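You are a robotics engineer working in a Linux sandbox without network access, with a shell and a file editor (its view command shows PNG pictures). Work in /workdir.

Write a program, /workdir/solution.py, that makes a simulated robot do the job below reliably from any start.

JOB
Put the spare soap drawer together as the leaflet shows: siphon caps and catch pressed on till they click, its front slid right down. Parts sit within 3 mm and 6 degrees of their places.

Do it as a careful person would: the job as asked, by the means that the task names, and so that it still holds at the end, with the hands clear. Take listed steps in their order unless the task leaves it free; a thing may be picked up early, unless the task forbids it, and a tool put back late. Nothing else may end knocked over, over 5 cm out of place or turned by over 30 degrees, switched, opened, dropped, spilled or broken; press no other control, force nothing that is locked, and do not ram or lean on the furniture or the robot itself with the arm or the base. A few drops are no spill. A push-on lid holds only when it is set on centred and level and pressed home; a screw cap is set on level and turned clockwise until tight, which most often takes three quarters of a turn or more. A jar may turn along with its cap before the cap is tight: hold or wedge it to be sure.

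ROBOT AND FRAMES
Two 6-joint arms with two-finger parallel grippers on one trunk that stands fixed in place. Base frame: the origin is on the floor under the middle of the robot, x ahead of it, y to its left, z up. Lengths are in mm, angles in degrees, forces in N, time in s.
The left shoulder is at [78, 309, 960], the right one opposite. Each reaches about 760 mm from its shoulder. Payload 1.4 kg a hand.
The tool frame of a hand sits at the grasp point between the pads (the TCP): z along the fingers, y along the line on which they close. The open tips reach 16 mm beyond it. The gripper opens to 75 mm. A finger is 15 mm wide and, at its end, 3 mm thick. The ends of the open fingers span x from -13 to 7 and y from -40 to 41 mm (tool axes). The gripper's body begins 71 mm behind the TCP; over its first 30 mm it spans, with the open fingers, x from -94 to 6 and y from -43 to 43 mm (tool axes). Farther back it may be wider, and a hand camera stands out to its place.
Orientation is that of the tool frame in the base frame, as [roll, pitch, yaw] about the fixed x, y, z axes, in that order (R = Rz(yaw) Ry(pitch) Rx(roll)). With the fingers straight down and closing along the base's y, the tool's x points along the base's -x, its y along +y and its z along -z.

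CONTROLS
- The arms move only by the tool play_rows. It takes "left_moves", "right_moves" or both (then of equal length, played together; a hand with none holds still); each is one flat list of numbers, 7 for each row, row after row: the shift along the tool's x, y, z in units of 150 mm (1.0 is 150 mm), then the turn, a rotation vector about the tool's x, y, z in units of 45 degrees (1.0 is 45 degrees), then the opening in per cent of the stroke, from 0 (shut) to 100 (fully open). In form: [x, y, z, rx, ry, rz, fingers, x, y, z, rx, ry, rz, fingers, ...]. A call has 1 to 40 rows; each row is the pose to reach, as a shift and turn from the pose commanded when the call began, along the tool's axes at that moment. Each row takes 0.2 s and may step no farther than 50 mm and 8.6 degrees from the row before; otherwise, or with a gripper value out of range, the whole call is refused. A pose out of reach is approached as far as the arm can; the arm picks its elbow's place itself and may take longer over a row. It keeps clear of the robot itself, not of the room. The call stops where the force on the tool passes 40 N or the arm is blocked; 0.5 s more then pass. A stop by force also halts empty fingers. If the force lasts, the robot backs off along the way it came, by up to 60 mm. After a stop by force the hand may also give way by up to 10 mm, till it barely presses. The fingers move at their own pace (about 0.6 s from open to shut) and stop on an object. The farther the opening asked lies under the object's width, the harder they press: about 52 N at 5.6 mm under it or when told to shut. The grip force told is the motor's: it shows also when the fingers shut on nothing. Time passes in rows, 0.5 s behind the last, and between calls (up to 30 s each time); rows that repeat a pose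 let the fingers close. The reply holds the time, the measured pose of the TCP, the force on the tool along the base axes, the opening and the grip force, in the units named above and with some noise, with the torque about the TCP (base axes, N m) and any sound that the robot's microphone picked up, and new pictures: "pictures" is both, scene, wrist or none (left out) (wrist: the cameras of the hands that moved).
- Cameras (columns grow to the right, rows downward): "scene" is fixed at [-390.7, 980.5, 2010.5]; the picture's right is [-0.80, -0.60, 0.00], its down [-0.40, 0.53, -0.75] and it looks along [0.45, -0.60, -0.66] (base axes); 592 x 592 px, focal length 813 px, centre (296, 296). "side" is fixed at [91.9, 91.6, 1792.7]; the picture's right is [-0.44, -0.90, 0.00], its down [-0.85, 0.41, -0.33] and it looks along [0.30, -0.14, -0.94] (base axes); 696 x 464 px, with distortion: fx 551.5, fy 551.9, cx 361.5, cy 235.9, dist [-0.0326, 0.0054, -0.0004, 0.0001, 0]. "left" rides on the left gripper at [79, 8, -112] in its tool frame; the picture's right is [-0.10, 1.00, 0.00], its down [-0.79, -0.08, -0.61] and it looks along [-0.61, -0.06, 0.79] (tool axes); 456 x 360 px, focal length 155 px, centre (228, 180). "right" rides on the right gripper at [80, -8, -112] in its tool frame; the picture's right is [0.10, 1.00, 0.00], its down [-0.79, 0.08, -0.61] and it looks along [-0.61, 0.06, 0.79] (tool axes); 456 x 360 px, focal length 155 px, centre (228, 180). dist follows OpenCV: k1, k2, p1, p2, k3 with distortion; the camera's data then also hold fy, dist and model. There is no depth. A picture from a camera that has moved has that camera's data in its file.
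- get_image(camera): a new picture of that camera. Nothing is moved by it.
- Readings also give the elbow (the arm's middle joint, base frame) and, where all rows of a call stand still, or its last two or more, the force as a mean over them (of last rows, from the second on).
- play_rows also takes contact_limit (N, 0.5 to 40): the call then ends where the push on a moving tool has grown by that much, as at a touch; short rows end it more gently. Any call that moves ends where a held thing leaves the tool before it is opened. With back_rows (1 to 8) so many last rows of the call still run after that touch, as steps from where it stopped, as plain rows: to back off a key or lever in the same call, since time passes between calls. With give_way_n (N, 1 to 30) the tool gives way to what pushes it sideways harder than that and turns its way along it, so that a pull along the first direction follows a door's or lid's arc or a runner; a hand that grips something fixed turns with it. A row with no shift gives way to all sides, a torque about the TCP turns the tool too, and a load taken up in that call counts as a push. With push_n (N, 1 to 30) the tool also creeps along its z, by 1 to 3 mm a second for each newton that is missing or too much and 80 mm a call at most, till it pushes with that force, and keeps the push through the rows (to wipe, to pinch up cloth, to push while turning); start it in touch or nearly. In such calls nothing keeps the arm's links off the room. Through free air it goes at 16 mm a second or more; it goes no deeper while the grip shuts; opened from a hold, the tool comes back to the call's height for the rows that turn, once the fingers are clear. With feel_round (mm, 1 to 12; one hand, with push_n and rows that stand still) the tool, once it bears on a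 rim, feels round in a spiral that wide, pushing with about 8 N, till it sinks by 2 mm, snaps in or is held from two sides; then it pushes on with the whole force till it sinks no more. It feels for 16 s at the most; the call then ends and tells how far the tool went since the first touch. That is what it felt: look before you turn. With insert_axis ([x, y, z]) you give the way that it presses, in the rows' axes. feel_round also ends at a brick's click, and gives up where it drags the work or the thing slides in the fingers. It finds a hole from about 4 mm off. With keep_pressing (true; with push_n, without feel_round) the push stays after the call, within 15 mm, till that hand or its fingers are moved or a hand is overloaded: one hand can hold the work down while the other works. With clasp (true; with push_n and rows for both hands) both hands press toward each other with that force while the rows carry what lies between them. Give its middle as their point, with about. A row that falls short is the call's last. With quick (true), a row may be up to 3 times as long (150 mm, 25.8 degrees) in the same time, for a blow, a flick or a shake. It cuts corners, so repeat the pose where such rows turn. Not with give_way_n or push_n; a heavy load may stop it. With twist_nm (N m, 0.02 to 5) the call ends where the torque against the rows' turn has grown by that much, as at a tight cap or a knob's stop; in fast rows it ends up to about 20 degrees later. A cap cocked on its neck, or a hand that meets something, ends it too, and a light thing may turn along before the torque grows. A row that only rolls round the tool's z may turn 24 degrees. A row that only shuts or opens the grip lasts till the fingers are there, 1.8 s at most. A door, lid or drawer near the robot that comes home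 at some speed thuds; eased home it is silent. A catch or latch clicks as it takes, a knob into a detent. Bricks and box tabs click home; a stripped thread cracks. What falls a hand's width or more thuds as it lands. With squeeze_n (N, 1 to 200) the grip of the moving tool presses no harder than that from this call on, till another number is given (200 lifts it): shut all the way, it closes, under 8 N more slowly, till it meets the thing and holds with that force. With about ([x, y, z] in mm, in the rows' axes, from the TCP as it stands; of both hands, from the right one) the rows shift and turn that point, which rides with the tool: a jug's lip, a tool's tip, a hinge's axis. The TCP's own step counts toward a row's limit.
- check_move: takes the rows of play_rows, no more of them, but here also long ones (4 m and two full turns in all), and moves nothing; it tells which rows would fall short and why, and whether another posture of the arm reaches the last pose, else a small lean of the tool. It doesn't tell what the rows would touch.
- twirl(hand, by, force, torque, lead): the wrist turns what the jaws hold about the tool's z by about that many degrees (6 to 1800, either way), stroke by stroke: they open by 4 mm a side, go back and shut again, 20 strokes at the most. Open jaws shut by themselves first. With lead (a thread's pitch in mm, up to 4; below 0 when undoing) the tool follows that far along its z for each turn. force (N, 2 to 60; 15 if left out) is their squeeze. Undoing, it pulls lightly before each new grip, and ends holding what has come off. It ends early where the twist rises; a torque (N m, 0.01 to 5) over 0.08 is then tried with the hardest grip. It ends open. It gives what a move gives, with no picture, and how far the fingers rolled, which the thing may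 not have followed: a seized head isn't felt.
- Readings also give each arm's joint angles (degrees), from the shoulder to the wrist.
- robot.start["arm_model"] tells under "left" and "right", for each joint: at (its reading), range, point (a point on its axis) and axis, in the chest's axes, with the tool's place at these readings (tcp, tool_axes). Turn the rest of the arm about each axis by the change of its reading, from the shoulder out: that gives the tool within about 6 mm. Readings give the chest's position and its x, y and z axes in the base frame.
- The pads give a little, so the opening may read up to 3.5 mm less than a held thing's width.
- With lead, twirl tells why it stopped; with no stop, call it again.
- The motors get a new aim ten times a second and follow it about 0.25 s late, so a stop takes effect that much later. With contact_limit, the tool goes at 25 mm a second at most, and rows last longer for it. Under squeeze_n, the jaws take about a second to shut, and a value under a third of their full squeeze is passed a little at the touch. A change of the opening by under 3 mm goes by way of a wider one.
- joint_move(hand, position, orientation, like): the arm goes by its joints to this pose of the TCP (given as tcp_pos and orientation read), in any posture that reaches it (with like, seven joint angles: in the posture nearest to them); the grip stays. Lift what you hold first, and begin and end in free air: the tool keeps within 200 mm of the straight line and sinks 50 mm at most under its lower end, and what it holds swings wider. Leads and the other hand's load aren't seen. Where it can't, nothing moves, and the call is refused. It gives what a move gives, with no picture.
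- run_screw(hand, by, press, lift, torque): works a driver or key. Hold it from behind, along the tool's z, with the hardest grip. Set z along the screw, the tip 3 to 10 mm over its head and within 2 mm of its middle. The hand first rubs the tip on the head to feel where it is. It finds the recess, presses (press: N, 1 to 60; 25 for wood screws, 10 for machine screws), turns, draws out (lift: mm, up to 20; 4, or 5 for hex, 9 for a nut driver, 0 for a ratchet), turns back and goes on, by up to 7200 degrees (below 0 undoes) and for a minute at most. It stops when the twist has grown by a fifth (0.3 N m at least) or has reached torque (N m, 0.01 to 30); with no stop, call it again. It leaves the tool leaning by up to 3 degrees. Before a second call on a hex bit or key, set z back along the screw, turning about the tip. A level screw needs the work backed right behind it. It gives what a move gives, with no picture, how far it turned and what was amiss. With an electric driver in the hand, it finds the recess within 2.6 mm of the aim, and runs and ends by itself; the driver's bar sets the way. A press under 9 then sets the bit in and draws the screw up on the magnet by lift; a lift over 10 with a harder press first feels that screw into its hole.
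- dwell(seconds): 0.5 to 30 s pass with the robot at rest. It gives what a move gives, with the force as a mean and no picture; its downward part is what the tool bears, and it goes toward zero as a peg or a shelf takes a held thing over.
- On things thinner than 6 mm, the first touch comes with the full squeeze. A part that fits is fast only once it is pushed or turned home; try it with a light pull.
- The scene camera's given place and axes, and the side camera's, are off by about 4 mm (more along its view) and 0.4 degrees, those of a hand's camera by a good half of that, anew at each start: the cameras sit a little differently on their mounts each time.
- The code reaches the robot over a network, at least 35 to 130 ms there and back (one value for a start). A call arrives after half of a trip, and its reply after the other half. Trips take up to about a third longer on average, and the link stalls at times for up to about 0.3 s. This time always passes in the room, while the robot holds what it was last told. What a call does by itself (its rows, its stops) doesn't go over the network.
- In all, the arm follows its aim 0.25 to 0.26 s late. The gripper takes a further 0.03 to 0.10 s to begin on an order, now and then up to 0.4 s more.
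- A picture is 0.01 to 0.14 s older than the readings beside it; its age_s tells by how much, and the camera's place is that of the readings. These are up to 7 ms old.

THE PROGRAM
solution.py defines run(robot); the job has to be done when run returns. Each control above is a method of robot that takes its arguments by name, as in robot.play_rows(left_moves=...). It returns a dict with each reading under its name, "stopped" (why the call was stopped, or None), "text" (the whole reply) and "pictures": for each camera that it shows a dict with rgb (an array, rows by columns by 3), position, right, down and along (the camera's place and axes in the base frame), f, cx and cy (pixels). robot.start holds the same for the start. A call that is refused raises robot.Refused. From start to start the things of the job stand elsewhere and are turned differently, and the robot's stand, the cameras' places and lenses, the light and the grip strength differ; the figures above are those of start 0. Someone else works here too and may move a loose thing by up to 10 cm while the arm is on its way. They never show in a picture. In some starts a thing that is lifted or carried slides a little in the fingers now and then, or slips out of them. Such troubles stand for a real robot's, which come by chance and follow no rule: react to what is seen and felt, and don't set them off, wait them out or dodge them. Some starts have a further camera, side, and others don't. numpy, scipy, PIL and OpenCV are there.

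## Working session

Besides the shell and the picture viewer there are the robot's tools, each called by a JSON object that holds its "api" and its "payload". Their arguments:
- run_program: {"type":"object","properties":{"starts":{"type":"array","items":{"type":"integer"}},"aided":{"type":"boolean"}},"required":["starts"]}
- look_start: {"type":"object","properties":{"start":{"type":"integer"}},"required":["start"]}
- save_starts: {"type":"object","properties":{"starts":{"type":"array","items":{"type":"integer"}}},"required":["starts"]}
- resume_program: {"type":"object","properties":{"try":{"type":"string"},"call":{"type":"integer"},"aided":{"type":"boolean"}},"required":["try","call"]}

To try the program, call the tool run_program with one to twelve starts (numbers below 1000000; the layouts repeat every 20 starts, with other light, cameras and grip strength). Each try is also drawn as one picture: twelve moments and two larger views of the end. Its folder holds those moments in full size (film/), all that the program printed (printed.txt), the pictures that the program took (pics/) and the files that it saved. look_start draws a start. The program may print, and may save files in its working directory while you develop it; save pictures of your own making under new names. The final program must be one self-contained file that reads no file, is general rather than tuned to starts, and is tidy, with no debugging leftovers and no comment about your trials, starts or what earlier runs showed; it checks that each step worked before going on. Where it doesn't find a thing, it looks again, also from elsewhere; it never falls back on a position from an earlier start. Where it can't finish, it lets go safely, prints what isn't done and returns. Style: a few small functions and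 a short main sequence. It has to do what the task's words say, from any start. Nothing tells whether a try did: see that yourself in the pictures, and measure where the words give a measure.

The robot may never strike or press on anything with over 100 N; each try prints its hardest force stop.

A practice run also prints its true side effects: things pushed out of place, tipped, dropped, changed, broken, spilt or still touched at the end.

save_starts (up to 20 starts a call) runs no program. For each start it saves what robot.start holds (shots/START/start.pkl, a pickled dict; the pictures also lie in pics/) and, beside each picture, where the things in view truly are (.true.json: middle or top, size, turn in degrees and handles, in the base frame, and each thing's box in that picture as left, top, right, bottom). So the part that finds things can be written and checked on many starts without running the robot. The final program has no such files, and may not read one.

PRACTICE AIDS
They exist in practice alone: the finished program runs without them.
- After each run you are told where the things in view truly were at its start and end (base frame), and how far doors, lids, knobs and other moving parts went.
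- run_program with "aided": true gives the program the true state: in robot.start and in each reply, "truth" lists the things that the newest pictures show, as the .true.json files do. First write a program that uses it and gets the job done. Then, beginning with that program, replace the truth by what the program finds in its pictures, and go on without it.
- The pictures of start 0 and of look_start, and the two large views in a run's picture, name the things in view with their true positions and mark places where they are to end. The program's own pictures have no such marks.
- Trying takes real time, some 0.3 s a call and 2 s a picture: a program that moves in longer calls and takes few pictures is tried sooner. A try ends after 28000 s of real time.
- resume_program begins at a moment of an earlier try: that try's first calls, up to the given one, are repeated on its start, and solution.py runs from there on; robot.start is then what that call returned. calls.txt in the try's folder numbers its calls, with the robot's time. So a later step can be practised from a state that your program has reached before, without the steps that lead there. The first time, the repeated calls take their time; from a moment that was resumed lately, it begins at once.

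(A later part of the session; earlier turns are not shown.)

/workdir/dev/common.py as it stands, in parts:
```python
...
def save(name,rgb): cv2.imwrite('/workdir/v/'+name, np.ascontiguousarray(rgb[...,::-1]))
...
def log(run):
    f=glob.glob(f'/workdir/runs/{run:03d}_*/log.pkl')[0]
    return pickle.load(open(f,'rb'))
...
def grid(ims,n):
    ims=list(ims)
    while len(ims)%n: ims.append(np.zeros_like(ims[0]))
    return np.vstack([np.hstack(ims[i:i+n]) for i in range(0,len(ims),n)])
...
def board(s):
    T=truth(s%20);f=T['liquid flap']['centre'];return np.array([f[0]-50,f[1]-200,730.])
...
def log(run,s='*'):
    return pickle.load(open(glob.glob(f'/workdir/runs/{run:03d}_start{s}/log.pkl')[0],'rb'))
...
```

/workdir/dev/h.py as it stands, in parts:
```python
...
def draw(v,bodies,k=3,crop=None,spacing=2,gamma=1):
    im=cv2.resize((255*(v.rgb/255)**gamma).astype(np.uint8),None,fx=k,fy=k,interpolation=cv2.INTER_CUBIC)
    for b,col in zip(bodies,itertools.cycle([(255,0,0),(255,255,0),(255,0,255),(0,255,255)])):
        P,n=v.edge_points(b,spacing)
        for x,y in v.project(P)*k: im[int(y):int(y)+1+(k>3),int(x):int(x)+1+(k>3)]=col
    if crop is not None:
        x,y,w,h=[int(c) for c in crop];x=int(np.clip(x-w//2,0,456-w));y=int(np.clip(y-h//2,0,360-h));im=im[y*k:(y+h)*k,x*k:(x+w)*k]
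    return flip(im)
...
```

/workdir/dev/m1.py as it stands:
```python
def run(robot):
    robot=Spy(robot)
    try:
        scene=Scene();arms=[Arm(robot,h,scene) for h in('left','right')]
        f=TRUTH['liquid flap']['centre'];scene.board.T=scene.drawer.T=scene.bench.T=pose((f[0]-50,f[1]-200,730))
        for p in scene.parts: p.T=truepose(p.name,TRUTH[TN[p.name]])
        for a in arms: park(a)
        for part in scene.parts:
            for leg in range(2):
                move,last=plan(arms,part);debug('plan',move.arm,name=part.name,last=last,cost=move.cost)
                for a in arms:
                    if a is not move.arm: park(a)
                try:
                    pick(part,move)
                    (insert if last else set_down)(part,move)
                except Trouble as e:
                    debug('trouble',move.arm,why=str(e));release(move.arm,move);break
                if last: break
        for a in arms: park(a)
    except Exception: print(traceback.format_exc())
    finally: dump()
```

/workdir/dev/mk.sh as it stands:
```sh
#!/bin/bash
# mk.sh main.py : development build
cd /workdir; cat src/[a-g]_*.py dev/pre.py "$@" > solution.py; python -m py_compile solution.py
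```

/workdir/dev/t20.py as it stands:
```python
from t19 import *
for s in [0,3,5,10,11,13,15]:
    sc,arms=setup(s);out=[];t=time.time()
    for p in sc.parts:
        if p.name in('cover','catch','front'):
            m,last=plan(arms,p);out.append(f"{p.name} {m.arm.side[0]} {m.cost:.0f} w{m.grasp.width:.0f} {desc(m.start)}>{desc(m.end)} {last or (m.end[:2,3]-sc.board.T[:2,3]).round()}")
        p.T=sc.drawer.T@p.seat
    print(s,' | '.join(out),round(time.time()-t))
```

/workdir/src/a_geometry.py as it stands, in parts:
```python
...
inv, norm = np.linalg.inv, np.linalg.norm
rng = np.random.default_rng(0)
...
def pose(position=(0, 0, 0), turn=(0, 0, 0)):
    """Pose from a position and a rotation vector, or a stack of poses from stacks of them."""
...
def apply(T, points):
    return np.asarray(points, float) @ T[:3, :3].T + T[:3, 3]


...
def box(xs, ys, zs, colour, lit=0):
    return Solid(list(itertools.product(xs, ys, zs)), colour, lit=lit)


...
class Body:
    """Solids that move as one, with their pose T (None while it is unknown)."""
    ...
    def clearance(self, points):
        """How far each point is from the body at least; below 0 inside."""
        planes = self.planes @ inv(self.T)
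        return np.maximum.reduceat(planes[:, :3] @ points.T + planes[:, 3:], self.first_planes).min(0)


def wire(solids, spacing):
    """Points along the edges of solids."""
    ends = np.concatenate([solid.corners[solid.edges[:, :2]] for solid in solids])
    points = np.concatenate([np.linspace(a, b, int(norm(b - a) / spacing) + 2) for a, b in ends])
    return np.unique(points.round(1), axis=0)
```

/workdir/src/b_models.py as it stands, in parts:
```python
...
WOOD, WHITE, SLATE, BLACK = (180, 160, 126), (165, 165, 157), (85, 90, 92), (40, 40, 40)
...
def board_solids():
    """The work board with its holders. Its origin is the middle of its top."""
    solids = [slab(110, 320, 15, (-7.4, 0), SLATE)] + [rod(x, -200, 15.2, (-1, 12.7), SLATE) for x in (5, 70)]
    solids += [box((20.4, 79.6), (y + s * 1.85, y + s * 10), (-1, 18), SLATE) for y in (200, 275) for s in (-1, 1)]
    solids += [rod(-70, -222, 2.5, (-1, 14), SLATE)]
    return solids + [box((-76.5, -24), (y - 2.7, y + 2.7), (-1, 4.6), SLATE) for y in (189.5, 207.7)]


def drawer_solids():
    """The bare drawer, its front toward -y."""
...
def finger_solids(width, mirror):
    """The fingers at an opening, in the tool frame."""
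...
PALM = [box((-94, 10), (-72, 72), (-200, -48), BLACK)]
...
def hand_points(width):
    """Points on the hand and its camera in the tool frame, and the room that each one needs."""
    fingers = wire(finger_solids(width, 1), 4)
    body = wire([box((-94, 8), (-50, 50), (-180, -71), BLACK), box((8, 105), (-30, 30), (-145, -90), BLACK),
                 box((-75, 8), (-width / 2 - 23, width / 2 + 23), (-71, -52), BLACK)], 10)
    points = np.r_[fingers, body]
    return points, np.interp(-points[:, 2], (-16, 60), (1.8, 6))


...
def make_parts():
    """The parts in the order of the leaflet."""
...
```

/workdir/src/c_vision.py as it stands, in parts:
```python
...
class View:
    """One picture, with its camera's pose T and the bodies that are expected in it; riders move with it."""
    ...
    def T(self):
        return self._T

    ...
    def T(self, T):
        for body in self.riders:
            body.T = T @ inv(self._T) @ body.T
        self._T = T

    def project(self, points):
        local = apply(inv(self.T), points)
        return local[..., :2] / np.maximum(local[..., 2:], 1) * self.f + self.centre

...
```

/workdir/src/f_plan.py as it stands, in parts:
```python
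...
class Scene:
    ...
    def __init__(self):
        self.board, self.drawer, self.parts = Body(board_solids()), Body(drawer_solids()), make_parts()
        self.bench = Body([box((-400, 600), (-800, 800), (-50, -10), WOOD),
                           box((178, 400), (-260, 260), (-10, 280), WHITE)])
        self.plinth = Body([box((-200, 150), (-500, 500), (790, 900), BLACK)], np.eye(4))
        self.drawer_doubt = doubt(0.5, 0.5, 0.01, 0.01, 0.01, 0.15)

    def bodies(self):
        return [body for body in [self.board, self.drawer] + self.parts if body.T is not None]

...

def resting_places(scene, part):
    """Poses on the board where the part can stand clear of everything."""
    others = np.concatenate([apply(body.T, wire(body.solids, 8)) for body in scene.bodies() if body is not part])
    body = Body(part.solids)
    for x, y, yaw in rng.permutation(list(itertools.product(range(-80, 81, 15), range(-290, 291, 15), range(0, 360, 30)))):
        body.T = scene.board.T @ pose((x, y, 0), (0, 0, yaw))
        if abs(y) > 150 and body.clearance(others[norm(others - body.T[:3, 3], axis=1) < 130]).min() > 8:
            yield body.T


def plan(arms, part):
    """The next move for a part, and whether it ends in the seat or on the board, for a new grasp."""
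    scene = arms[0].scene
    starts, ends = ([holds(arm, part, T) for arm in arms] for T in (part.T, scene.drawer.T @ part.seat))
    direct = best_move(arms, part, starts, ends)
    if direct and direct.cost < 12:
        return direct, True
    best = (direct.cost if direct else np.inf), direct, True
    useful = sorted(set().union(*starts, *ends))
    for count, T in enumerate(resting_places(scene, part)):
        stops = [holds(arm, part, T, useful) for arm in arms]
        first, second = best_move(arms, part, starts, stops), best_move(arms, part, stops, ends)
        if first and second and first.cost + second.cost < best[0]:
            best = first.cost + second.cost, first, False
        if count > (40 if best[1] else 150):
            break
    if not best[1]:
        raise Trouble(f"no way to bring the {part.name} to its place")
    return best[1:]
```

View /workdir/v/a.png

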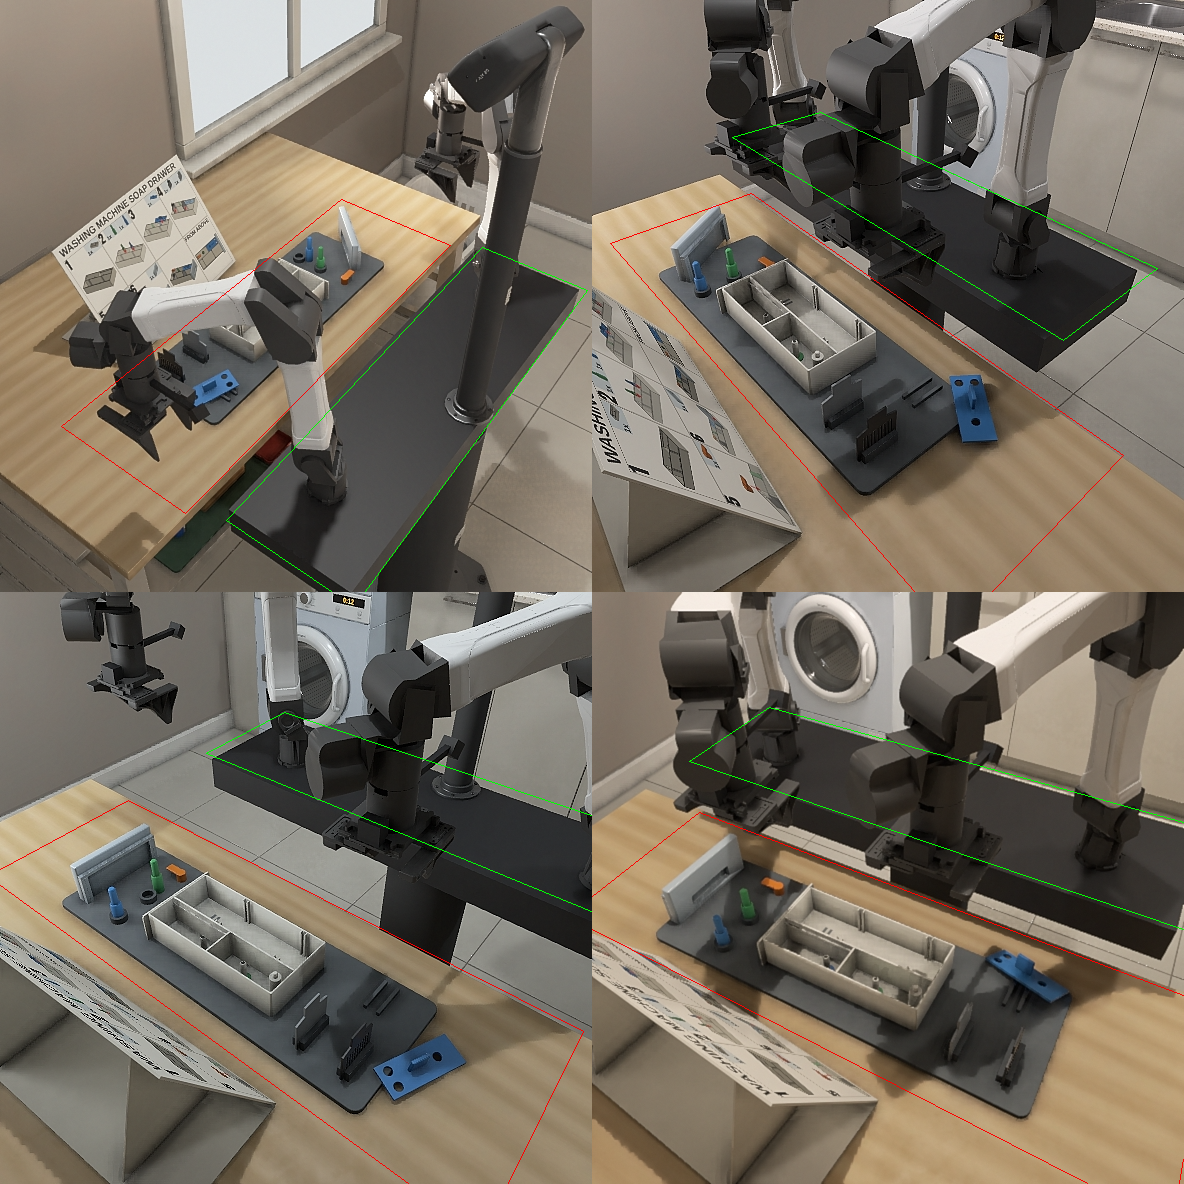

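```bash
cd /workdir/src; python - <<'E'
s=open('f_plan.py').read()
s=s.replace("box((-400, 600), (-800, 800), (-50, -10), WOOD)","box((-200, 600), (-520, 520), (-50, -10), WOOD)")
s=s.replace("box((-200, 150), (-500, 500), (790, 900), BLACK)","box((-100, 150), (-460, 460), (790, 860), BLACK)")
a,b=s.index('def resting_places'),s.index('def plan(')
s=s[:a]+'''def resting_places(scene, part):
    """Poses on the board or the bench where the part can stand clear of everything."""
    others = [body for body in [scene.bench] + scene.bodies() if body is not part]
    edges, body = np.concatenate([apply(body.T, wire(body.solids, 8)) for body in others]), Body(part.solids)
    for x, y, yaw in rng.uniform((-180, -470, 0), (120, 470, 360), (6000, 3)):
        body.T = scene.board.T @ pose((x, y, 0 if abs(x) < 110 and abs(y) < 320 else -10), (0, 0, yaw))
        near = edges[norm(edges - body.T[:3, 3], axis=1) < 130]
        if (x < -80 or abs(y) > 150) and (body.clearance(near) > 9).all():
            yield body.T


'''+s[b:]
open('f_plan.py','w').write(s)
s=open('b_models.py').read()
s=s.replace("box((8, 105), (-30, 30), (-145, -90), BLACK)","box((8, 100), (-28, 28), (-140, -92), BLACK)")
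open('b_models.py','w').write(s)
E
cd ../dev; python t20.py;  ./mk.sh dev/m1.py
```

```text
0 cover l 4 w5 y-112p-4>y-93p-4 [-163.  279.] | catch r 3 w18 y90p-4>y4p-4 [-168.   74.] | front r 6 w14 y-44p-4>y-134p-4 [ -58. -425.] 47
3 cover l 7 w5 y52p12>y158p12 [-90. 442.] | catch l 3 w18 y-84p-4>y-90p-4 True | front r 5 w14 y35p-4>y-0p-4 True 20
5 cover l 4 w5 y-17p-4>y128p-4 [-64. 404.] | catch r 3 w18 y90p-4>y100p-4 [-154. -154.] | front r 5 w14 y-0p-4>y-0p-4 True 41
10 cover l 3 w5 y-22p-4>y-83p-4 [-153.   92.] | catch r 6 w18 y90p-12>y90p-12 True | front r 5 w14 y-0p-4>y-0p-4 True 26
11 cover l 4 w5 y-74p-4>y-90p-4 True | catch l 8 w41 y-99p-12>y-0p-12 True | front r 5 w14 y6p-4>y-61p-4 [ -36. -215.] 14
13 cover l 4 w5 y-58p-4>y117p-4 [ 64. 419.] | catch r 3 w18 y29p-4>y15p-4 [-160.  175.] | front r 5 w14 y-0p-4>y-0p-4 True 34
15 cover l 4 w5 y-77p-4>y-90p-4 True | catch l 4 w18 y-90p-4>y-90p-4 True | front r 5 w14 y-6p-4>y-55p-4 [ -21. -232.] 14
```

{"api": "run_program", "payload": {"starts": [1,4,16,5], "aided": true}}

```text
start 1: the program ran to its end; ended at 739 s after 486 calls; force stops 0; side effects: none; picture: runs/010_start1/film.png
truly, at the start (base frame, mm): softener cover middle [267.0, 222.0, 743.0], turned 70.0 degrees; liquid flap middle [435.0, 120.0, 767.0], turned -90.0 degrees; lint comb middle [435.0, 195.0, 767.0], turned -90.0 degrees; drawer front middle [385.0, -364.0, 769.0], turned -90.0 degrees; blue siphon cap middle [455.0, -280.0, 764.0], turned -90.0 degrees; green siphon cap middle [390.0, -280.0, 764.0], turned -90.0 degrees; release catch middle [344.0, -295.0, 739.0], turned 113.0 degrees; spare soap drawer middle [385.0, -72.0, 762.0], turned -90.0 degrees; dark work board middle [385.0, -80.0,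 734.0], turned -90.0 degrees; drawer leaflet middle [628.0, -117.0, 853.0], turned -92.0 degrees
truly, at the end (base frame, mm): softener cover middle [426.0, -133.0, 790.0], turned -90.0 degrees; liquid flap middle [362.0, -98.0, 771.0], turned -91.0 degrees; lint comb middle [362.0, 22.0, 771.0], turned -90.0 degrees; drawer front middle [388.0, -206.0, 770.0], turned -90.0 degrees; blue siphon cap middle [425.0, -103.0, 772.0], turned -60.0 degrees; green siphon cap middle [426.0, -18.0, 772.0], turned -45.0 degrees; release catch middle [427.0, 35.0, 795.0], turned -89.0 degrees; spare soap drawer middle [389.0, -69.0, 762.0], turned -90.0 degrees; dark work board middle [385.0, -80.0, 734.0], turned -90.0 degrees

start 4: the program ran to its end; ended at 698 s after 476 calls; force stops 0; side effects: none; picture: runs/010_start4/film.png
truly, at the start (base frame, mm): softener cover middle [335.0, 277.0, 740.0], turned -64.0 degrees; liquid flap middle [385.0, 120.0, 767.0], turned -90.0 degrees; lint comb middle [385.0, 195.0, 767.0], turned -90.0 degrees; drawer front middle [335.0, -364.0, 769.0], turned -90.0 degrees; blue siphon cap middle [405.0, -280.0, 764.0], turned -90.0 degrees; green siphon cap middle [340.0, -280.0, 764.0], turned -90.0 degrees; release catch middle [295.0, -274.0, 739.0], turned 143.0 degrees; spare soap drawer middle [335.0, -72.0, 762.0], turned -90.0 degrees; dark work board middle [335.0, -80.0, 734.0], turned -90.0 degrees; drawer leaflet middle [613.0, -57.0, 853.0], turned -80.0 degrees
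truly, at the end (base frame, mm): softener cover middle [372.0, -135.0, 790.0], turned -90.0 degrees; liquid flap middle [310.0, -101.0, 771.0], turned -91.0 degrees; lint comb middle [310.0, 20.0, 771.0], turned -91.0 degrees; drawer front middle [335.0, -250.0, 751.0], turned -90.0 degrees; blue siphon cap middle [373.0, -106.0, 772.0], turned -61.0 degrees; green siphon cap middle [367.0, 20.0, 743.0], turned 24.0 degrees; release catch middle [373.0, 32.0, 794.0], turned -94.0 degrees; spare soap drawer middle [336.0, -72.0, 762.0], turned -91.0 degrees; dark work board middle [335.0, -80.0, 734.0], turned -90.0 degrees

start 16: the program ran to its end; ended at 331 s after 223 calls; force stops 1, the hardest at 46 N; side effects: none; picture: runs/010_start16/film.png
truly, at the start (base frame, mm): softener cover middle [230.0, 265.0, 749.0], turned -110.0 degrees; liquid flap middle [385.0, 220.0, 767.0], turned -90.0 degrees; lint comb middle [385.0, 295.0, 767.0], turned -90.0 degrees; drawer front middle [325.0, -283.0, 769.0], turned 89.0 degrees; blue siphon cap middle [405.0, -180.0, 764.0], turned -90.0 degrees; green siphon cap middle [340.0, -180.0, 764.0], turned -90.0 degrees; release catch middle [265.0, -186.0, 739.0], turned -90.0 degrees; spare soap drawer middle [335.0, 29.0, 762.0], turned -90.0 degrees; dark work board middle [335.0, 20.0, 734.0], turned -90.0 degrees; drawer leaflet middle [586.0, -56.0, 853.0], turned -95.0 degrees
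truly, at the end (base frame, mm): softener cover middle [228.0, 263.0, 748.0], turned -108.0 degrees; liquid flap middle [385.0, 220.0, 767.0], turned -90.0 degrees; lint comb middle [385.0, 295.0, 767.0], turned -90.0 degrees; drawer front middle [325.0, -283.0, 769.0], turned 89.0 degrees; blue siphon cap middle [372.0, -5.0, 772.0], turned -76.0 degrees; green siphon cap middle [372.0, 80.0, 772.0], turned -75.0 degrees; release catch middle [265.0, -186.0, 739.0], turned -90.0 degrees; spare soap drawer middle [335.0, 29.0, 762.0], turned -90.0 degrees; dark work board middle [335.0, 20.0, 734.0], turned -90.0 degrees; drawer leaflet middle [586.0, -56.0, 853.0], turned -95.0 degrees
Traceback (most recent call last):
  File "solution.py", line 867, in run
    pick(part,move)
    ~~~~^^^^^^^^^^^
  File "solution.py", line 780, in pick
    raise Trouble(f"the fingers missed the {part.name}")
<run_path>.Trouble: the fingers missed the cover

During handling of the above exception, another exception occurred:

Traceback (most recent call last):
  File "solution.py", line 870, in run
    debug('trouble',move.arm,why=str(e));release(move.arm,move);break
                                         ~~~~~~~^^^^^^^^^^^^^^^
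  File "solution.py", line 786, in release
    arm.ease()
    ~~~~~~~~^^
  File "solution.py", line 621, in ease
    self.sweep(self.joints, 6)
    ~~~~~~~~~~^^^^^^^^^^^^^^^^
  File "solution.py", line 583, in sweep
    self.play(chunk)
    ~~~~~~~~~^^^^^^^
  File "solution.py", line 574, in play
    raise Trouble(reply["stopped"])
<run_path>.Trouble: stopped in row 6 (left hand): the force on the tool passed its limit at 46 N (the readings are from after the stop); the commanded pose is now the measured one

start 5: the program ran to its end; ended at 1021 s after 665 calls; force stops 0; side effects: none; picture: runs/010_start5/film.png
truly, at the start (base frame, mm): softener cover middle [504.0, 384.0, 734.0], turned 163.0 degrees; liquid flap middle [485.0, 220.0, 767.0], turned -90.0 degrees; lint comb middle [485.0, 295.0, 767.0], turned -90.0 degrees; drawer front middle [435.0, -264.0, 769.0], turned -90.0 degrees; blue siphon cap middle [488.0, -200.0, 764.0], turned -48.0 degrees; green siphon cap middle [440.0, -180.0, 764.0], turned -90.0 degrees; release catch middle [365.0, -186.0, 739.0], turned -90.0 degrees; spare soap drawer middle [435.0, 29.0, 762.0], turned -90.0 degrees; dark work board middle [435.0, 20.0, 734.0], turned -90.0 degrees; drawer leaflet middle [697.0, 80.0, 853.0], turned -98.0 degrees
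truly, at the end (base frame, mm): softener cover middle [476.0, -33.0, 790.0], turned -90.0 degrees; liquid flap middle [413.0, 1.0, 771.0], turned -90.0 degrees; lint comb middle [412.0, 121.0, 771.0], turned -90.0 degrees; drawer front middle [440.0, -106.0, 770.0], turned -90.0 degrees; blue siphon cap middle [476.0, -3.0, 772.0], turned -30.0 degrees; green siphon cap middle [475.0, 82.0, 772.0], turned -59.0 degrees; release catch middle [475.0, 134.0, 794.0], turned -90.0 degrees
```

```bash
cd /workdir/dev; cat > lg.py <<'E'
from h import *
import re
def f(x,n=1): return '['+' '.join(f'{v:.{n}f}' for v in np.ravel(x))+']'
def show(run,s,level=0,lo=0,hi=1e9):
    print('== start',s);line=''
    for i,e in enumerate(log(run,s)):
        k=e['kind']
        if not lo<=i<=hi: continue
        if k=='plan': print(line);line=f"#{i} t{e['t']:.0f} {e['name']} {e['side'][0]} c{e['cost']:.0f} {'' if e['last'] else 'STOP'}:"
        elif k=='look' and (level>0 or e['slack']>2): line+=f" L{i}{f(e['shares'])}{f(e['miss'][:3])}"+('!' if e['slack']>2 else '')
        elif k=='refit' and (level>0 or e['shares'][0]<.5): line+=f" r{i}:{e['shares'][0]:.2f}"
        elif k=='shut': line+=f" w{e['width']}"
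        elif k=='grip' and (level>0 or abs(e['slip']).max()>1): line+=f" g{i}{f(e['slip'][[0,2,4]])}"
        elif k=='stop': line+=f" stop{i} {e['left']:.1f}"
        elif k=='pressed': line+=f" pr {e['left']:.1f} F{e['force'][2]:.0f}{' CLICK' if e['click'] else ''}"
        elif k=='seated': line+=f" seat{f(e['off'][:3])}"
        elif k=='trouble': line+=f" TROUBLE{i} {e['why'][:70]}"
        elif k=='note': line+=f" <{i} {e['what']}>"
        elif k=='play':
            if level>1: line+=f"\n  {i} c{e['call']} {f(e['T'][:3,3])} F{f(e['force'],0)} w{e['width']} {e['text'][:60] if level>2 else ''}"
            for w in re.findall(r'click|thud|crack|out of reach|left the|slid|slip',e['text']): line+=f" ({w}{i})"
    print(line)
if __name__=='__main__':
    a=sys.argv[1:]
    for s in a[1].split(','): show(int(a[0]),int(s),*map(int,a[2:]))
E
python lg.py 10 1,4,16,5
```

```text
== start 1

#5 t11 green cap r c4 : w10.2 r32:0.42 r43:0.30 stop69 -1.5 r71:0.43 pr -4.1 F26 seat[1.9 1.9 -2.6]
#104 t140 blue cap r c3 : w10.8 g136[-1.0 -0.2 -1.6] r146:0.46 stop164 -0.0 r166:0.35 pr -2.6 F25 r189:0.46 seat[0.2 -0.4 -0.5]
#191 t249 cover l c10 : L197[0.5 0.0][-1.0 -0.7 7.3]! w5.0 g223[-1.0 1.1 -0.2] stop259 -3.5 g262[-1.6 -0.3 -0.5] pr -2.9 F10 seat[0.4 -1.5 -1.2]
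#280 t364 comb l c3 : w2.2 stop351 -1.7 pr -1.5 F10 seat[0.8 -0.5 0.1]
#365 t468 flap l c4 : w2.3 stop422 46.6 seat[0.0 -2.2 51.0]
#432 t547 catch r c7 : w16.9 stop489 -1.1 pr -3.9 F26 seat[1.0 3.4 -0.8]
#525 t670 front r c5 : w15.2 g552[-0.2 -1.4 0.2] g564[-0.2 -1.2 -0.2] stop571 57.5 r579:0.32 seat[0.3 0.8 58.9]
== start 4

#3 t5 green cap r c3 : w10.6 r31:0.38 g32[-1.0 0.1 -0.7] r45:0.32 stop56 30.0 r58:0.46 r64:0.27 seat[0.7 1.7 31.6]
#66 t80 blue cap r c3 : w10.4 g97[-0.5 -0.1 2.3] stop137 -2.7 r139:0.48 pr -5.7 F25 seat[2.9 2.2 -4.1]
#170 t210 cover l c7 : w4.8 g199[1.3 -0.7 1.0] stop243 -2.9 pr -2.9 F11 seat[0.1 -1.0 -2.3]
#258 t320 comb l c3 : w2.4 g287[-1.1 -0.3 -0.8] stop326 -0.8 pr -1.7 F12 seat[0.7 -1.0 0.2]
#340 t417 flap l c4 : w2.4 stop414 -2.1 pr -1.6 F11 seat[0.4 -1.0 0.4]
#429 t523 catch r c5 : w17.0 stop487 -1.9 pr -4.4 F26 seat[-0.3 1.5 -0.2]
#522 t642 front r c5 : w15.1 g545[0.2 -2.5 0.4] stop561 57.2 r569:0.29 seat[-0.8 0.9 58.5]
== start 16

#5 t10 green cap r c4 : w10.6 g32[1.1 0.8 0.2] stop70 -2.6 g73[0.2 -0.1 1.2] pr -7.5 F18 seat[3.1 3.1 -3.9]
#115 t152 blue cap r c3 : w10.8 r145:0.47 g146[-1.1 -0.3 -0.3] stop186 -1.1 g189[0.4 -0.3 2.1] pr -4.4 F26 seat[1.5 1.0 -0.6]
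#216 t276 cover l c7 : (out of reach224) (out of reach225) (out of reach226) (out of reach227) (out of reach228) (out of reach229) (out of reach230) (out of reach231) (out of reach232) (out of reach233) (out of reach234) (out of reach235) r245:0.43 (out of reach246) (out of reach247) (out of reach248) (out of reach249) (out of reach251) w0.2 TROUBLE254 the fingers missed the cover
== start 5

#3 t5 green cap r c7 : w10.8 g42[-0.1 0.8 1.6] stop68 -2.2 pr -7.3 F22 seat[5.5 3.8 -3.0]
#126 t164 blue cap r c4 : w11.0 g159[-0.2 -0.2 1.2] stop202 -0.8 r204:0.46 pr -7.8 F24 seat[2.7 1.5 -2.7]
#253 t328 cover l c4 STOP: w5.1 g286[1.6 0.7 0.3]
#300 t412 cover l c7 : w5.1 g331[1.4 -0.7 0.9] stop367 -3.1 pr -4.3 F11 seat[-0.3 -1.8 -2.5]
#389 t523 comb l c3 : w2.1 stop461 -2.1 pr -2.0 F11 seat[0.1 -0.8 -0.4]
#476 t626 flap l c4 : w2.4 stop544 -0.7 pr -1.8 F11 seat[0.6 -1.2 -0.3]
#559 t722 catch r c3 STOP: w17.3 g592[-0.3 -1.2 0.3]
#605 t806 catch l c4 : w17.0 g634[-0.3 0.8 4.6] stop663 -0.7 pr -4.6 F26 seat[1.1 -0.2 -0.4]
#695 t922 front r c5 : w15.4 g719[1.0 -1.4 -0.1] g730[-0.1 -1.3 0.8] stop758 3.5 g761[-0.4 -1.0 -1.2] pr 3.0 F10 seat[1.1 -2.1 6.7]
```

View /workdir/runs/010_start1/film.png

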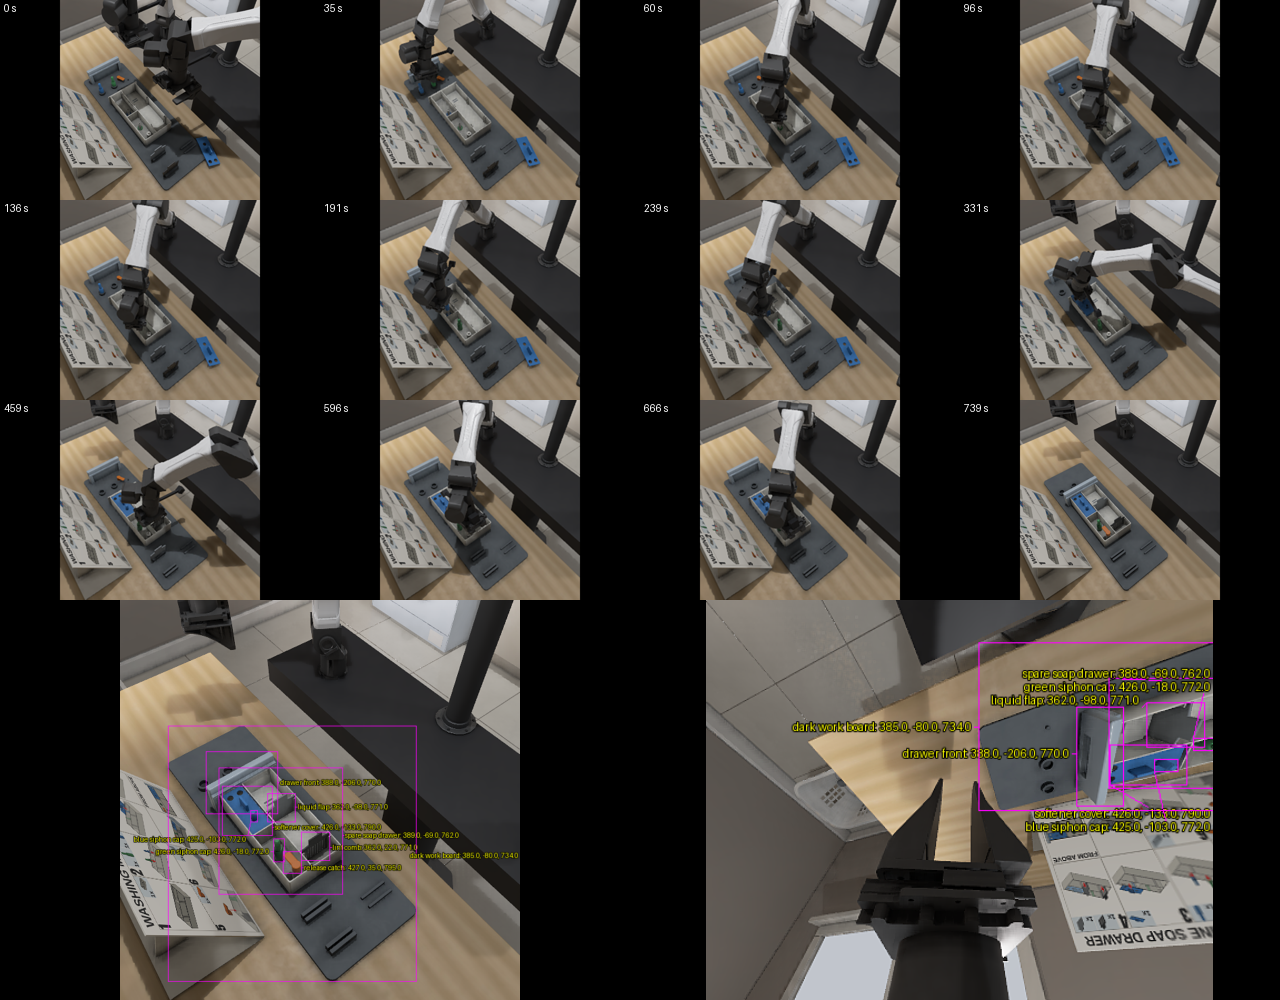

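```bash
cd /workdir/dev; python lg.py 10 1 3 62 102 | cut -c1-110; python - <<'E'
from h import *
import collections
c=collections.Counter()
for s in (1,4,5,16):
    for e in log(10,s):
        if e['kind']=='play' and e['text'].strip(): c[e['text'][:260]]+=1
for k,v in c.most_common(6): print(v,k)
L=log(10,1)
print([x for x in L[-2]['truth']][:9] if 'truth' in L[-2] else [x for x in [e for e in L if e.get('truth')][-1]['truth']])
E
sed -n '60,63p' ../runs/010_start1/calls.txt | cut -c1-300
```

```text
== start 1

  62 c54 [418.9 -21.0 803.9] F[0 0 1] w10.2 right joints allow a turn about the tool's z of: [130.0, -11
  63 c55 [419.0 -21.3 799.4] F[-2 -1 1] w10.2 right joints allow a turn about the tool's z of: [130.0, -11
  64 c56 [419.0 -21.0 797.8] F[-1 -1 2] w10.2 right joints allow a turn about the tool's z of: [130.0, -11
  65 c57 [419.1 -21.2 797.6] F[-1 0 4] w10.2 right joints allow a turn about the tool's z of: [130.0, -11
  66 c58 [419.1 -21.3 797.5] F[1 0 4] w10.2 right joints allow a turn about the tool's z of: [130.0, -11
  67 c59 [419.2 -21.3 797.4] F[0 0 5] w10.2 right joints allow a turn about the tool's z of: [130.0, -11
  68 c60 [418.9 -21.0 797.3] F[1 1 7] w10.2 right joints allow a turn about the tool's z of: [130.0, -11 stop6
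  73 c62 [419.2 -20.7 797.7] F[2 2 8] w10.2 right joints allow a turn about the tool's z of: [130.0, -11
  74 c63 [419.9 -21.4 796.4] F[1 0 10] w10.2 right joints allow a turn about the tool's z of: [130.0, -11
  75 c64 [419.2 -20.9 796.4] F[-0 -2 9] w10.2 right joints allow a turn about the tool's z of: [130.0, -11
  76 c65 [419.6 -21.2 796.3] F[-3 -2 10] w10.2 right joints allow a turn about the tool's z of: [130.0, -11
  77 c66 [419.1 -20.6 796.1] F[-2 -3 10] w10.2 right joints allow a turn about the tool's z of: [130.0, -11
  78 c67 [418.9 -20.4 796.0] F[-5 -3 11] w10.2 right joints allow a turn about the tool's z of: [130.0, -11
  79 c68 [419.4 -20.9 796.0] F[-2 -2 13] w10.2 right joints allow a turn about the tool's z of: [130.0, -11
  80 c69 [419.1 -20.6 796.0] F[-3 -3 13] w10.2 right joints allow a turn about the tool's z of: [130.0, -11
  81 c70 [419.1 -20.5 795.8] F[-2 -3 14] w10.2 right joints allow a turn about the tool's z of: [130.0, -11
  82 c71 [419.2 -20.6 795.6] F[-3 -2 15] w10.2 right joints allow a turn about the tool's z of: [130.0, -11
  83 c72 [419.0 -20.4 795.6] F[-2 -2 16] w10.2 right joints allow a turn about the tool's z of: [130.0, -11
  84 c73 [419.1 -20.6 795.5] F[-0 -1 18] w10.2 right joints allow a turn about the tool's z of: [130.0, -11
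  85 c74 [419.0 -20.4 795.5] F[-1 -2 17] w10.2 right joints allow a turn about the tool's z of: [130.0, -11
  86 c75 [419.1 -20.7 795.2] F[-2 -1 20] w10.2 right joints allow a turn about the tool's z of: [130.0, -11
  87 c76 [419.1 -20.6 795.2] F[-4 -2 19] w10.2 right joints allow a turn about the tool's z of: [130.0, -11
  88 c77 [419.1 -20.6 795.1] F[-2 -1 21] w10.2 right joints allow a turn about the tool's z of: [130.0, -11
  89 c78 [419.2 -20.5 795.1] F[-4 -3 21] w10.2 right joints allow a turn about the tool's z of: [130.0, -11
  90 c79 [419.0 -20.6 795.0] F[-2 -2 22] w10.2 right joints allow a turn about the tool's z of: [130.0, -11
  91 c80 [419.0 -20.7 795.0] F[-1 -2 23] w10.2 right joints allow a turn about the tool's z of: [130.0, -11
  92 c81 [418.9 -20.4 794.9] F[-2 -3 23] w10.2 right joints allow a turn about the tool's z of: [130.0, -11
  93 c82 [419.3 -21.0 794.8] F[-2 -1 24] w10.2 right joints allow a turn about the tool's z of: [130.0, -11
  94 c83 [418.8 -20.6 794.6] F[-3 -3 25] w10.2 right joints allow a turn about the tool's z of: [130.0, -11
  95 c84 [419.3 -20.8 794.6] F[-2 -2 24] w10.2 right joints allow a turn about the tool's z of: [130.0, -11
  96 c85 [419.3 -21.0 794.5] F[-2 -1 26] w10.2 right joints allow a turn about the tool's z of: [130.0, -11 pr
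  98 c86 [420.7 -19.8 797.2] F[0 0 2] w10.2 right joints allow a turn about the tool's z of: [130.0, -11
  99 c87 [420.7 -19.9 797.1] F[-0 -0 1] w23.3 right joints allow a turn about the tool's z of: [130.0, -11
  100 c88 [418.2 -22.1 832.9] F[0 -0 -1] w23.3 right joints allow a turn about the tool's z of: [130.0, -11 L1
319 right joints allow a turn about the tool's z of: [120.0, -120.0]
154 right joints allow a turn about the tool's z of: [110.0, -120.0]
118 right joints allow a turn about the tool's z of: [130.0, -110.0]
100 right joints allow a turn about the tool's z of: [110.0, -130.0]
92 left joints allow a turn about the tool's z of: [150.0, -90.0]
88 left joints allow a turn about the tool's z of: [170.0, -70.0]
[{'name': 'softener cover', 'centre': [426.0, -133.0, 790.0], 'size': [124.0, 49.0, 28.0], 'yaw': -90.0, 'tilt': 0, 'foot_top_z': [776.0, 804.0]}, {'name': 'liquid flap', 'centre': [362.0, -98.0, 771.0], 'size': [3.0, 69.0, 74.0], 'yaw': -91.0, 'tilt': 0, 'foot_top_z': [734.0, 808.0]}, {'name': 'lint comb', 'centre': [362.0, 22.0, 771.0], 'size': [3.0, 69.0, 74.0], 'yaw': -90.0, 'tilt': 0, 'foot_top_z': [734.0, 808.0]}, {'name': 'drawer front', 'centre': [388.0, -206.0, 770.0], 'size': [24.0, 164.0, 78.0], 'yaw': -90.0, 'tilt': 1, 'foot_top_z': [731.0, 809.0]}, {'name': 'blue siphon cap', 'centre': [425.0, -103.0, 772.0], 'size': [19.0, 19.0, 69.0], 'yaw': -60.0, 'tilt': 0, 'foot_top_z': [737.0, 806.0]}, {'name': 'green siphon cap', 'centre': [426.0, -18.0, 772.0], 'size': [19.0, 19.0, 69.0], 'yaw': -45.0, 'tilt': 0, 'foot_top_z': [737.0, 806.0]}, {'name': 'release catch', 'centre': [427.0, 35.0, 795.0], 'size': [41.0, 18.0, 18.0], 'yaw': -89.0, 'tilt': 0, 'foot_top_z': [786.0, 804.0]}, {'name': 'spare soap drawer', 'centre': [389.0, -69.0, 762.0], 'size':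 [263.0, 148.0, 64.0], 'yaw': -90.0, 'tilt': 0, 'foot_top_z': [730.0, 794.0]}, {'name': 'dark work board', 'centre': [385.0, -80.0, 734.0], 'size': [640.0, 220.0, 28.0], 'yaw': -90.0, 'tilt': 0, 'foot_top_z': [720.0, 748.0]}, {'name': 'drawer leaflet', 'centre': [628.0, -117.0, 853.0], 'size': [420.0, 193.0, 265.0], 'yaw': -92.0, 'tilt': 0, 'foot_top_z': [720.0, 985.0]}]
60 97.0 s play_rows
61 97.1 s get_image
62 99.0 s play_rows
63 100.4 s play_rows
```

```bash
cd /workdir/dev; python - <<'E'
from h import *
import collections,re
c=collections.Counter()
for s in (1,4,5,16):
    L=log(10,s)
    for i,e in enumerate(L):
        if e['kind']=='play':
            t=re.sub(r'\w+ joints allow a turn about the tool.s z of: \[.*?\]','',e['text']).strip()
            if t: c[re.sub(r'[\d.]+','N',t)[:250]]+=1
    print(s,[(t['name'][:9],t['foot_top_z']) for t in [e for e in L if e.get('truth')][-1]['truth']])
for k,v in c.most_common(12): print(v,k)
print(L[0]['start']['text'][-400:])
E
python lg.py 10 1 2 483 523 | cut -c1-70 | awk 'NR%3==0'
```

```text
1 [('softener ', [776.0, 804.0]), ('liquid fl', [734.0, 808.0]), ('lint comb', [734.0, 808.0]), ('drawer fr', [731.0, 809.0]), ('blue siph', [737.0, 806.0]), ('green sip', [737.0, 806.0]), ('release c', [786.0, 804.0]), ('spare soa', [730.0, 794.0]), ('dark work', [720.0, 748.0]), ('drawer le', [720.0, 985.0])]
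4 [('softener ', [776.0, 804.0]), ('liquid fl', [734.0, 808.0]), ('lint comb', [734.0, 808.0]), ('drawer fr', [730.0, 771.0]), ('blue siph', [737.0, 806.0]), ('green sip', [727.0, 760.0]), ('release c', [785.0, 803.0]), ('spare soa', [730.0, 794.0]), ('dark work', [720.0, 748.0]), ('drawer le', [720.0, 985.0])]
5 [('softener ', [776.0, 804.0]), ('liquid fl', [734.0, 808.0]), ('lint comb', [734.0, 808.0]), ('drawer fr', [730.0, 809.0]), ('blue siph', [737.0, 806.0]), ('green sip', [737.0, 806.0]), ('release c', [785.0, 803.0]), ('spare soa', [730.0, 794.0]), ('dark work', [720.0, 748.0]), ('drawer le', [720.0, 985.0])]
16 [('softener ', [720.0, 777.0]), ('liquid fl', [730.0, 804.0]), ('lint comb', [730.0, 804.0]), ('drawer fr', [730.0, 808.0]), ('blue siph', [737.0, 806.0]), ('green sip', [737.0, 806.0]), ('release c', [730.0, 748.0]), ('spare soa', [730.0, 794.0]), ('dark work', [720.0, 748.0])]
14 left hand out of reach, approached as far as the arm can: row N (row N: the arm would meet the robot's body; short by N mm and N degrees)
9 heard: snap
3 left hand out of reach, approached as far as the arm can: row N (row N: joint N at its end (N is at the shoulder); short by N mm and N degrees)
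1 stops so far: N, the hardest at N N stopped in row N (left hand): the force on the tool passed its limit at N N (the readings are from after the stop); the commanded pose is now the measured one
cp_pos: [314.3, -116.9, 960.6]
right_orientation: [179.9, 0.7, -179.9]
right_contact_force: [-0.2, 0.0, 0.5]
right_wrist_torque: [0.05, -0.02, 0.0]
right_gripper_width: 75.3
right_grasp_force: 0.1
right_joint angles: [31.7, 16.6, 0.0, 89.8, 73.0, 90.3, 31.6]
right_elbow: [141.6, -248.4, 1212.7]
chest position: [0.0, 0.0, 959.9]
chest axes: [[1.0, 0.0004, 0.0], [-0.0004, 1.0, 0.0], [0.0, 0.0, 1.0]]
  483 c406 [424.4 39.9 810.4] F[2 1 0] w16.9 
  486 c409 [424.2 40.1 805.3] F[0 -1 3] w16.9 
  493 c413 [424.8 40.4 804.8] F[1 1 9] w16.9 
  496 c416 [424.6 40.5 804.7] F[-0 -2 8] w16.9 
  499 c419 [425.1 40.0 804.2] F[-2 -2 10] w16.9 
  502 c422 [424.1 41.6 803.6] F[-6 -4 14] w16.9 
  505 c425 [424.2 41.1 803.3] F[-2 -2 16] w16.9 
  508 c428 [425.2 40.6 803.1] F[-4 -5 19] w16.9 
  511 c431 [425.4 40.6 802.9] F[-4 -3 20] w16.9 
  514 c434 [425.3 41.0 802.6] F[-3 -3 24] w16.9 
  517 c437 [425.5 41.2 802.2] F[-3 -2 26] w16.9  pr -3.9 F26
  521 c440 [424.9 40.0 839.0] F[-1 0 -2] w31.0  L522[0.8 0.8][-1.4 -1.
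```

```bash
cd /workdir/dev; python - <<'E'
from h import *
from lg import f
for s in (1,4,5,16):
    L=log(10,s)
    for i,e in enumerate(L):
        if e['kind']=='play' and 'heard' in e['text']:
            pl=[x for x in L[i-6:i+3] if x['kind']=='play'];print(s,i,e['held'],[(round(x['T'][2,3],1),round(x['force'][2]),'*'*(x is e)) for x in pl].__repr__().replace('np.float64','').replace("''",''))
E
cat > vw.py <<'E'
from h import *
PARTS={p.name:p for p in make_parts()};BS,DS=board_solids(),drawer_solids()
def mkview(L,i):
    """view of log entry i (look or refit) with its scene"""
    e=L[i];j=i
    while L[j]['kind']!='look': j-=1
    a=L[j];sc=[];v=View(dict(rgb=e['rgb'],f=e['f'],cx=e['centre'][0],cy=e['centre'][1]),e['cam'],sc);v.named={}
    n=len(e['poses'])
    for k,(name,T) in enumerate(e['poses']):
        S=BS if k==0 else DS if k==1 else finger_solids(a['width'],1 if a['side']=='right' else -1) if k==n-2 else PALM if k==n-1 else PARTS[name].solids
        sc.append(Body(S,T));v.named[name]=sc[-1]
    v.a=a;v.e=e
    return v
def crop(L,i,k=4,size=110,raw=False):
    v=mkview(L,i);e=L[i];b=v.named.get(e.get('part') or v.a['held'])
    if size>=360: im=draw(v,[] if raw else [v.scene[0],v.scene[1]]+v.scene[2:-2],k,gamma=.8)
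    else:
        c=v.project(apply(b.T,b.corners).mean(0)) if b else v.project(v.a['T'][:3,3]);im=draw(v,[] if raw else ([b] if b else [])+[v.scene[1]],k,(c[0],c[1],size,size),gamma=.8)
    cv2.putText(im,str(i),(3,14),0,.5,(255,255,0));return im
if __name__=='__main__':
    a=sys.argv[1:];run=int(a[0]);k,size,n=int(a[1]),int(a[2]),int(a[3]);ims=[]
    for x in a[4:]:
        s,ii=x.split(':');L=log(run,s)
        for i in ii.split(','): ims.append(crop(L,int(i.rstrip('r')),k,size,i.endswith('r')))
    save('a.png',grid(ims,n))
E
python lg.py 10 4 1 0 66;python lg.py 10 1 1 365 600; python vw.py 10 5 64 5 4:31r,31,45r,45,58 1:32r,32,43r,43,71
```

```text
1 74 green cap [((797.3), 7, ), ((797.7), 8, ), ((796.4), 10, '*'), ((796.4), 9, ), ((796.3), 10, )]
1 169 blue cap [((793.8), 7, ), ((793.9), 8, ), ((792.8), 10, '*'), ((792.7), 11, ), ((792.9), 11, )]
4 143 blue cap [((795.5), 7, ), ((795.4), 8, ), ((794.3), 9, '*'), ((794.3), 10, ), ((794.1), 12, )]
4 484 catch [((812.7), 0, ), ((812.3), 1, ), ((808.3), 1, ), ((807.3), 0, ), ((806.8), 1, ), ((806.6), 3, ), ((805.5), 3, '*'), ((805.4), 4, ), ((805.3), 5, )]
5 77 green cap [((797.7), 6, ), ((797.9), 5, ), ((797.6), 6, ), ((797.4), 7, ), ((797.0), 9, ), ((796.1), 9, '*'), ((795.7), 8, ), ((795.9), 11, )]
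5 212 blue cap [((794.8), 5, ), ((794.8), 6, ), ((794.5), 6, ), ((794.2), 7, ), ((793.9), 8, ), ((793.9), 11, ), ((792.8), 11, '*'), ((792.7), 12, ), ((792.7), 12, )]
5 660 catch [((815.5), 1, ), ((813.8), 1, ), ((809.5), 0, ), ((809.2), 0, ), ((806.9), 1, ), ((804.8), 2, ), ((803.8), 2, '*'), ((803.1), 3, ), ((802.8), 6, )]
16 75 green cap [((796.4), 5, ), ((796.9), 7, ), ((796.3), 6, '*'), ((795.6), 7, ), ((795.5), 10, )]
16 191 blue cap [((795.4), 7, ), ((796.1), 8, ), ((795.0), 10, '*'), ((795.0), 10, ), ((794.3), 12, )]
== start 4

#3 t5 green cap r c3 : L6[0.8 0.9][-0.1 -4.2 2.1] r7:0.70 L16[0.8 0.9][-0.7 -0.2 0.1] r17:0.65 w10.6 L30[0.8 1.0][3.7 -0.4 -3.9] r31:0.38 g32[-1.0 0.1 -0.7] L44[0.9 0.9][-2.6 1.1 -0.4] r45:0.32 g46[-0.4 0.1 -0.4] stop56 30.0 L57[0.8 0.9][-1.6 0.9 0.8] r58:0.46 g59[0.3 0.5 -0.4] L63[0.8 1.0][-1.8 0.2 -1.4] r64:0.27 seat[0.7 1.7 31.6]
#66 t80 blue cap r c3 :
== start 1

#365 t468 flap l c4 : L368[0.7 0.9][-0.9 -1.8 1.2] r369:0.87 L377[0.6 0.9][-0.1 0.4 1.0] r378:0.77 w2.3 L392[0.8 0.8][-0.9 1.2 -4.2] r393:0.78 g394[-0.2 0.2 0.4] L400[0.7 0.8][-0.0 -1.1 -1.6] r401:0.69 g402[-0.0 -0.5 -0.1] stop422 46.6 L423[0.8 0.8][-1.5 0.1 1.9] r424:0.80 g425[0.1 0.3 0.1] L429[0.8 0.8][-1.4 -0.1 -1.4] r430:0.53 seat[0.0 -2.2 51.0]
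#432 t547 catch r c7 : L438[0.8 0.8][-1.2 -0.6 0.9] r439:0.72 L447[0.7 0.7][-0.5 0.9 -0.7] r448:0.83 w16.9 L460[0.8 0.9][-0.7 -3.1 -0.3] r461:0.72 g462[0.3 0.1 0.7] L476[0.9 0.8][0.2 0.3 -0.2] r477:0.78 g478[0.1 -0.3 0.1] stop489 -1.1 L490[0.8 0.8][0.6 0.5 0.1] r491:0.77 g492[0.3 0.1 0.6] pr -3.9 F26 L522[0.8 0.8][-1.4 -1.6 -0.6] r523:0.85 seat[1.0 3.4 -0.8]
#525 t670 front r c5 : L528[0.8 0.5][1.6 -0.2 -0.3] r529:0.64 L535[0.8 0.5][0.3 0.5 0.1] r536:0.70 w15.2 L550[0.7 0.8][0.0 -1.4 0.4] r551:0.66 g552[-0.2 -1.4 0.2] L562[0.7 0.8][0.2 0.4 0.5] r563:0.64 g564[-0.2 -1.2 -0.2] stop571 57.5 L572[0.8 0.8][0.3 1.0 1.0] r573:0.66 g574[0.1 -0.2 0.1] L578[0.8 0.8][0.4 0.0 -0.7] r579:0.32 seat[0.3 0.8 58.9]
```

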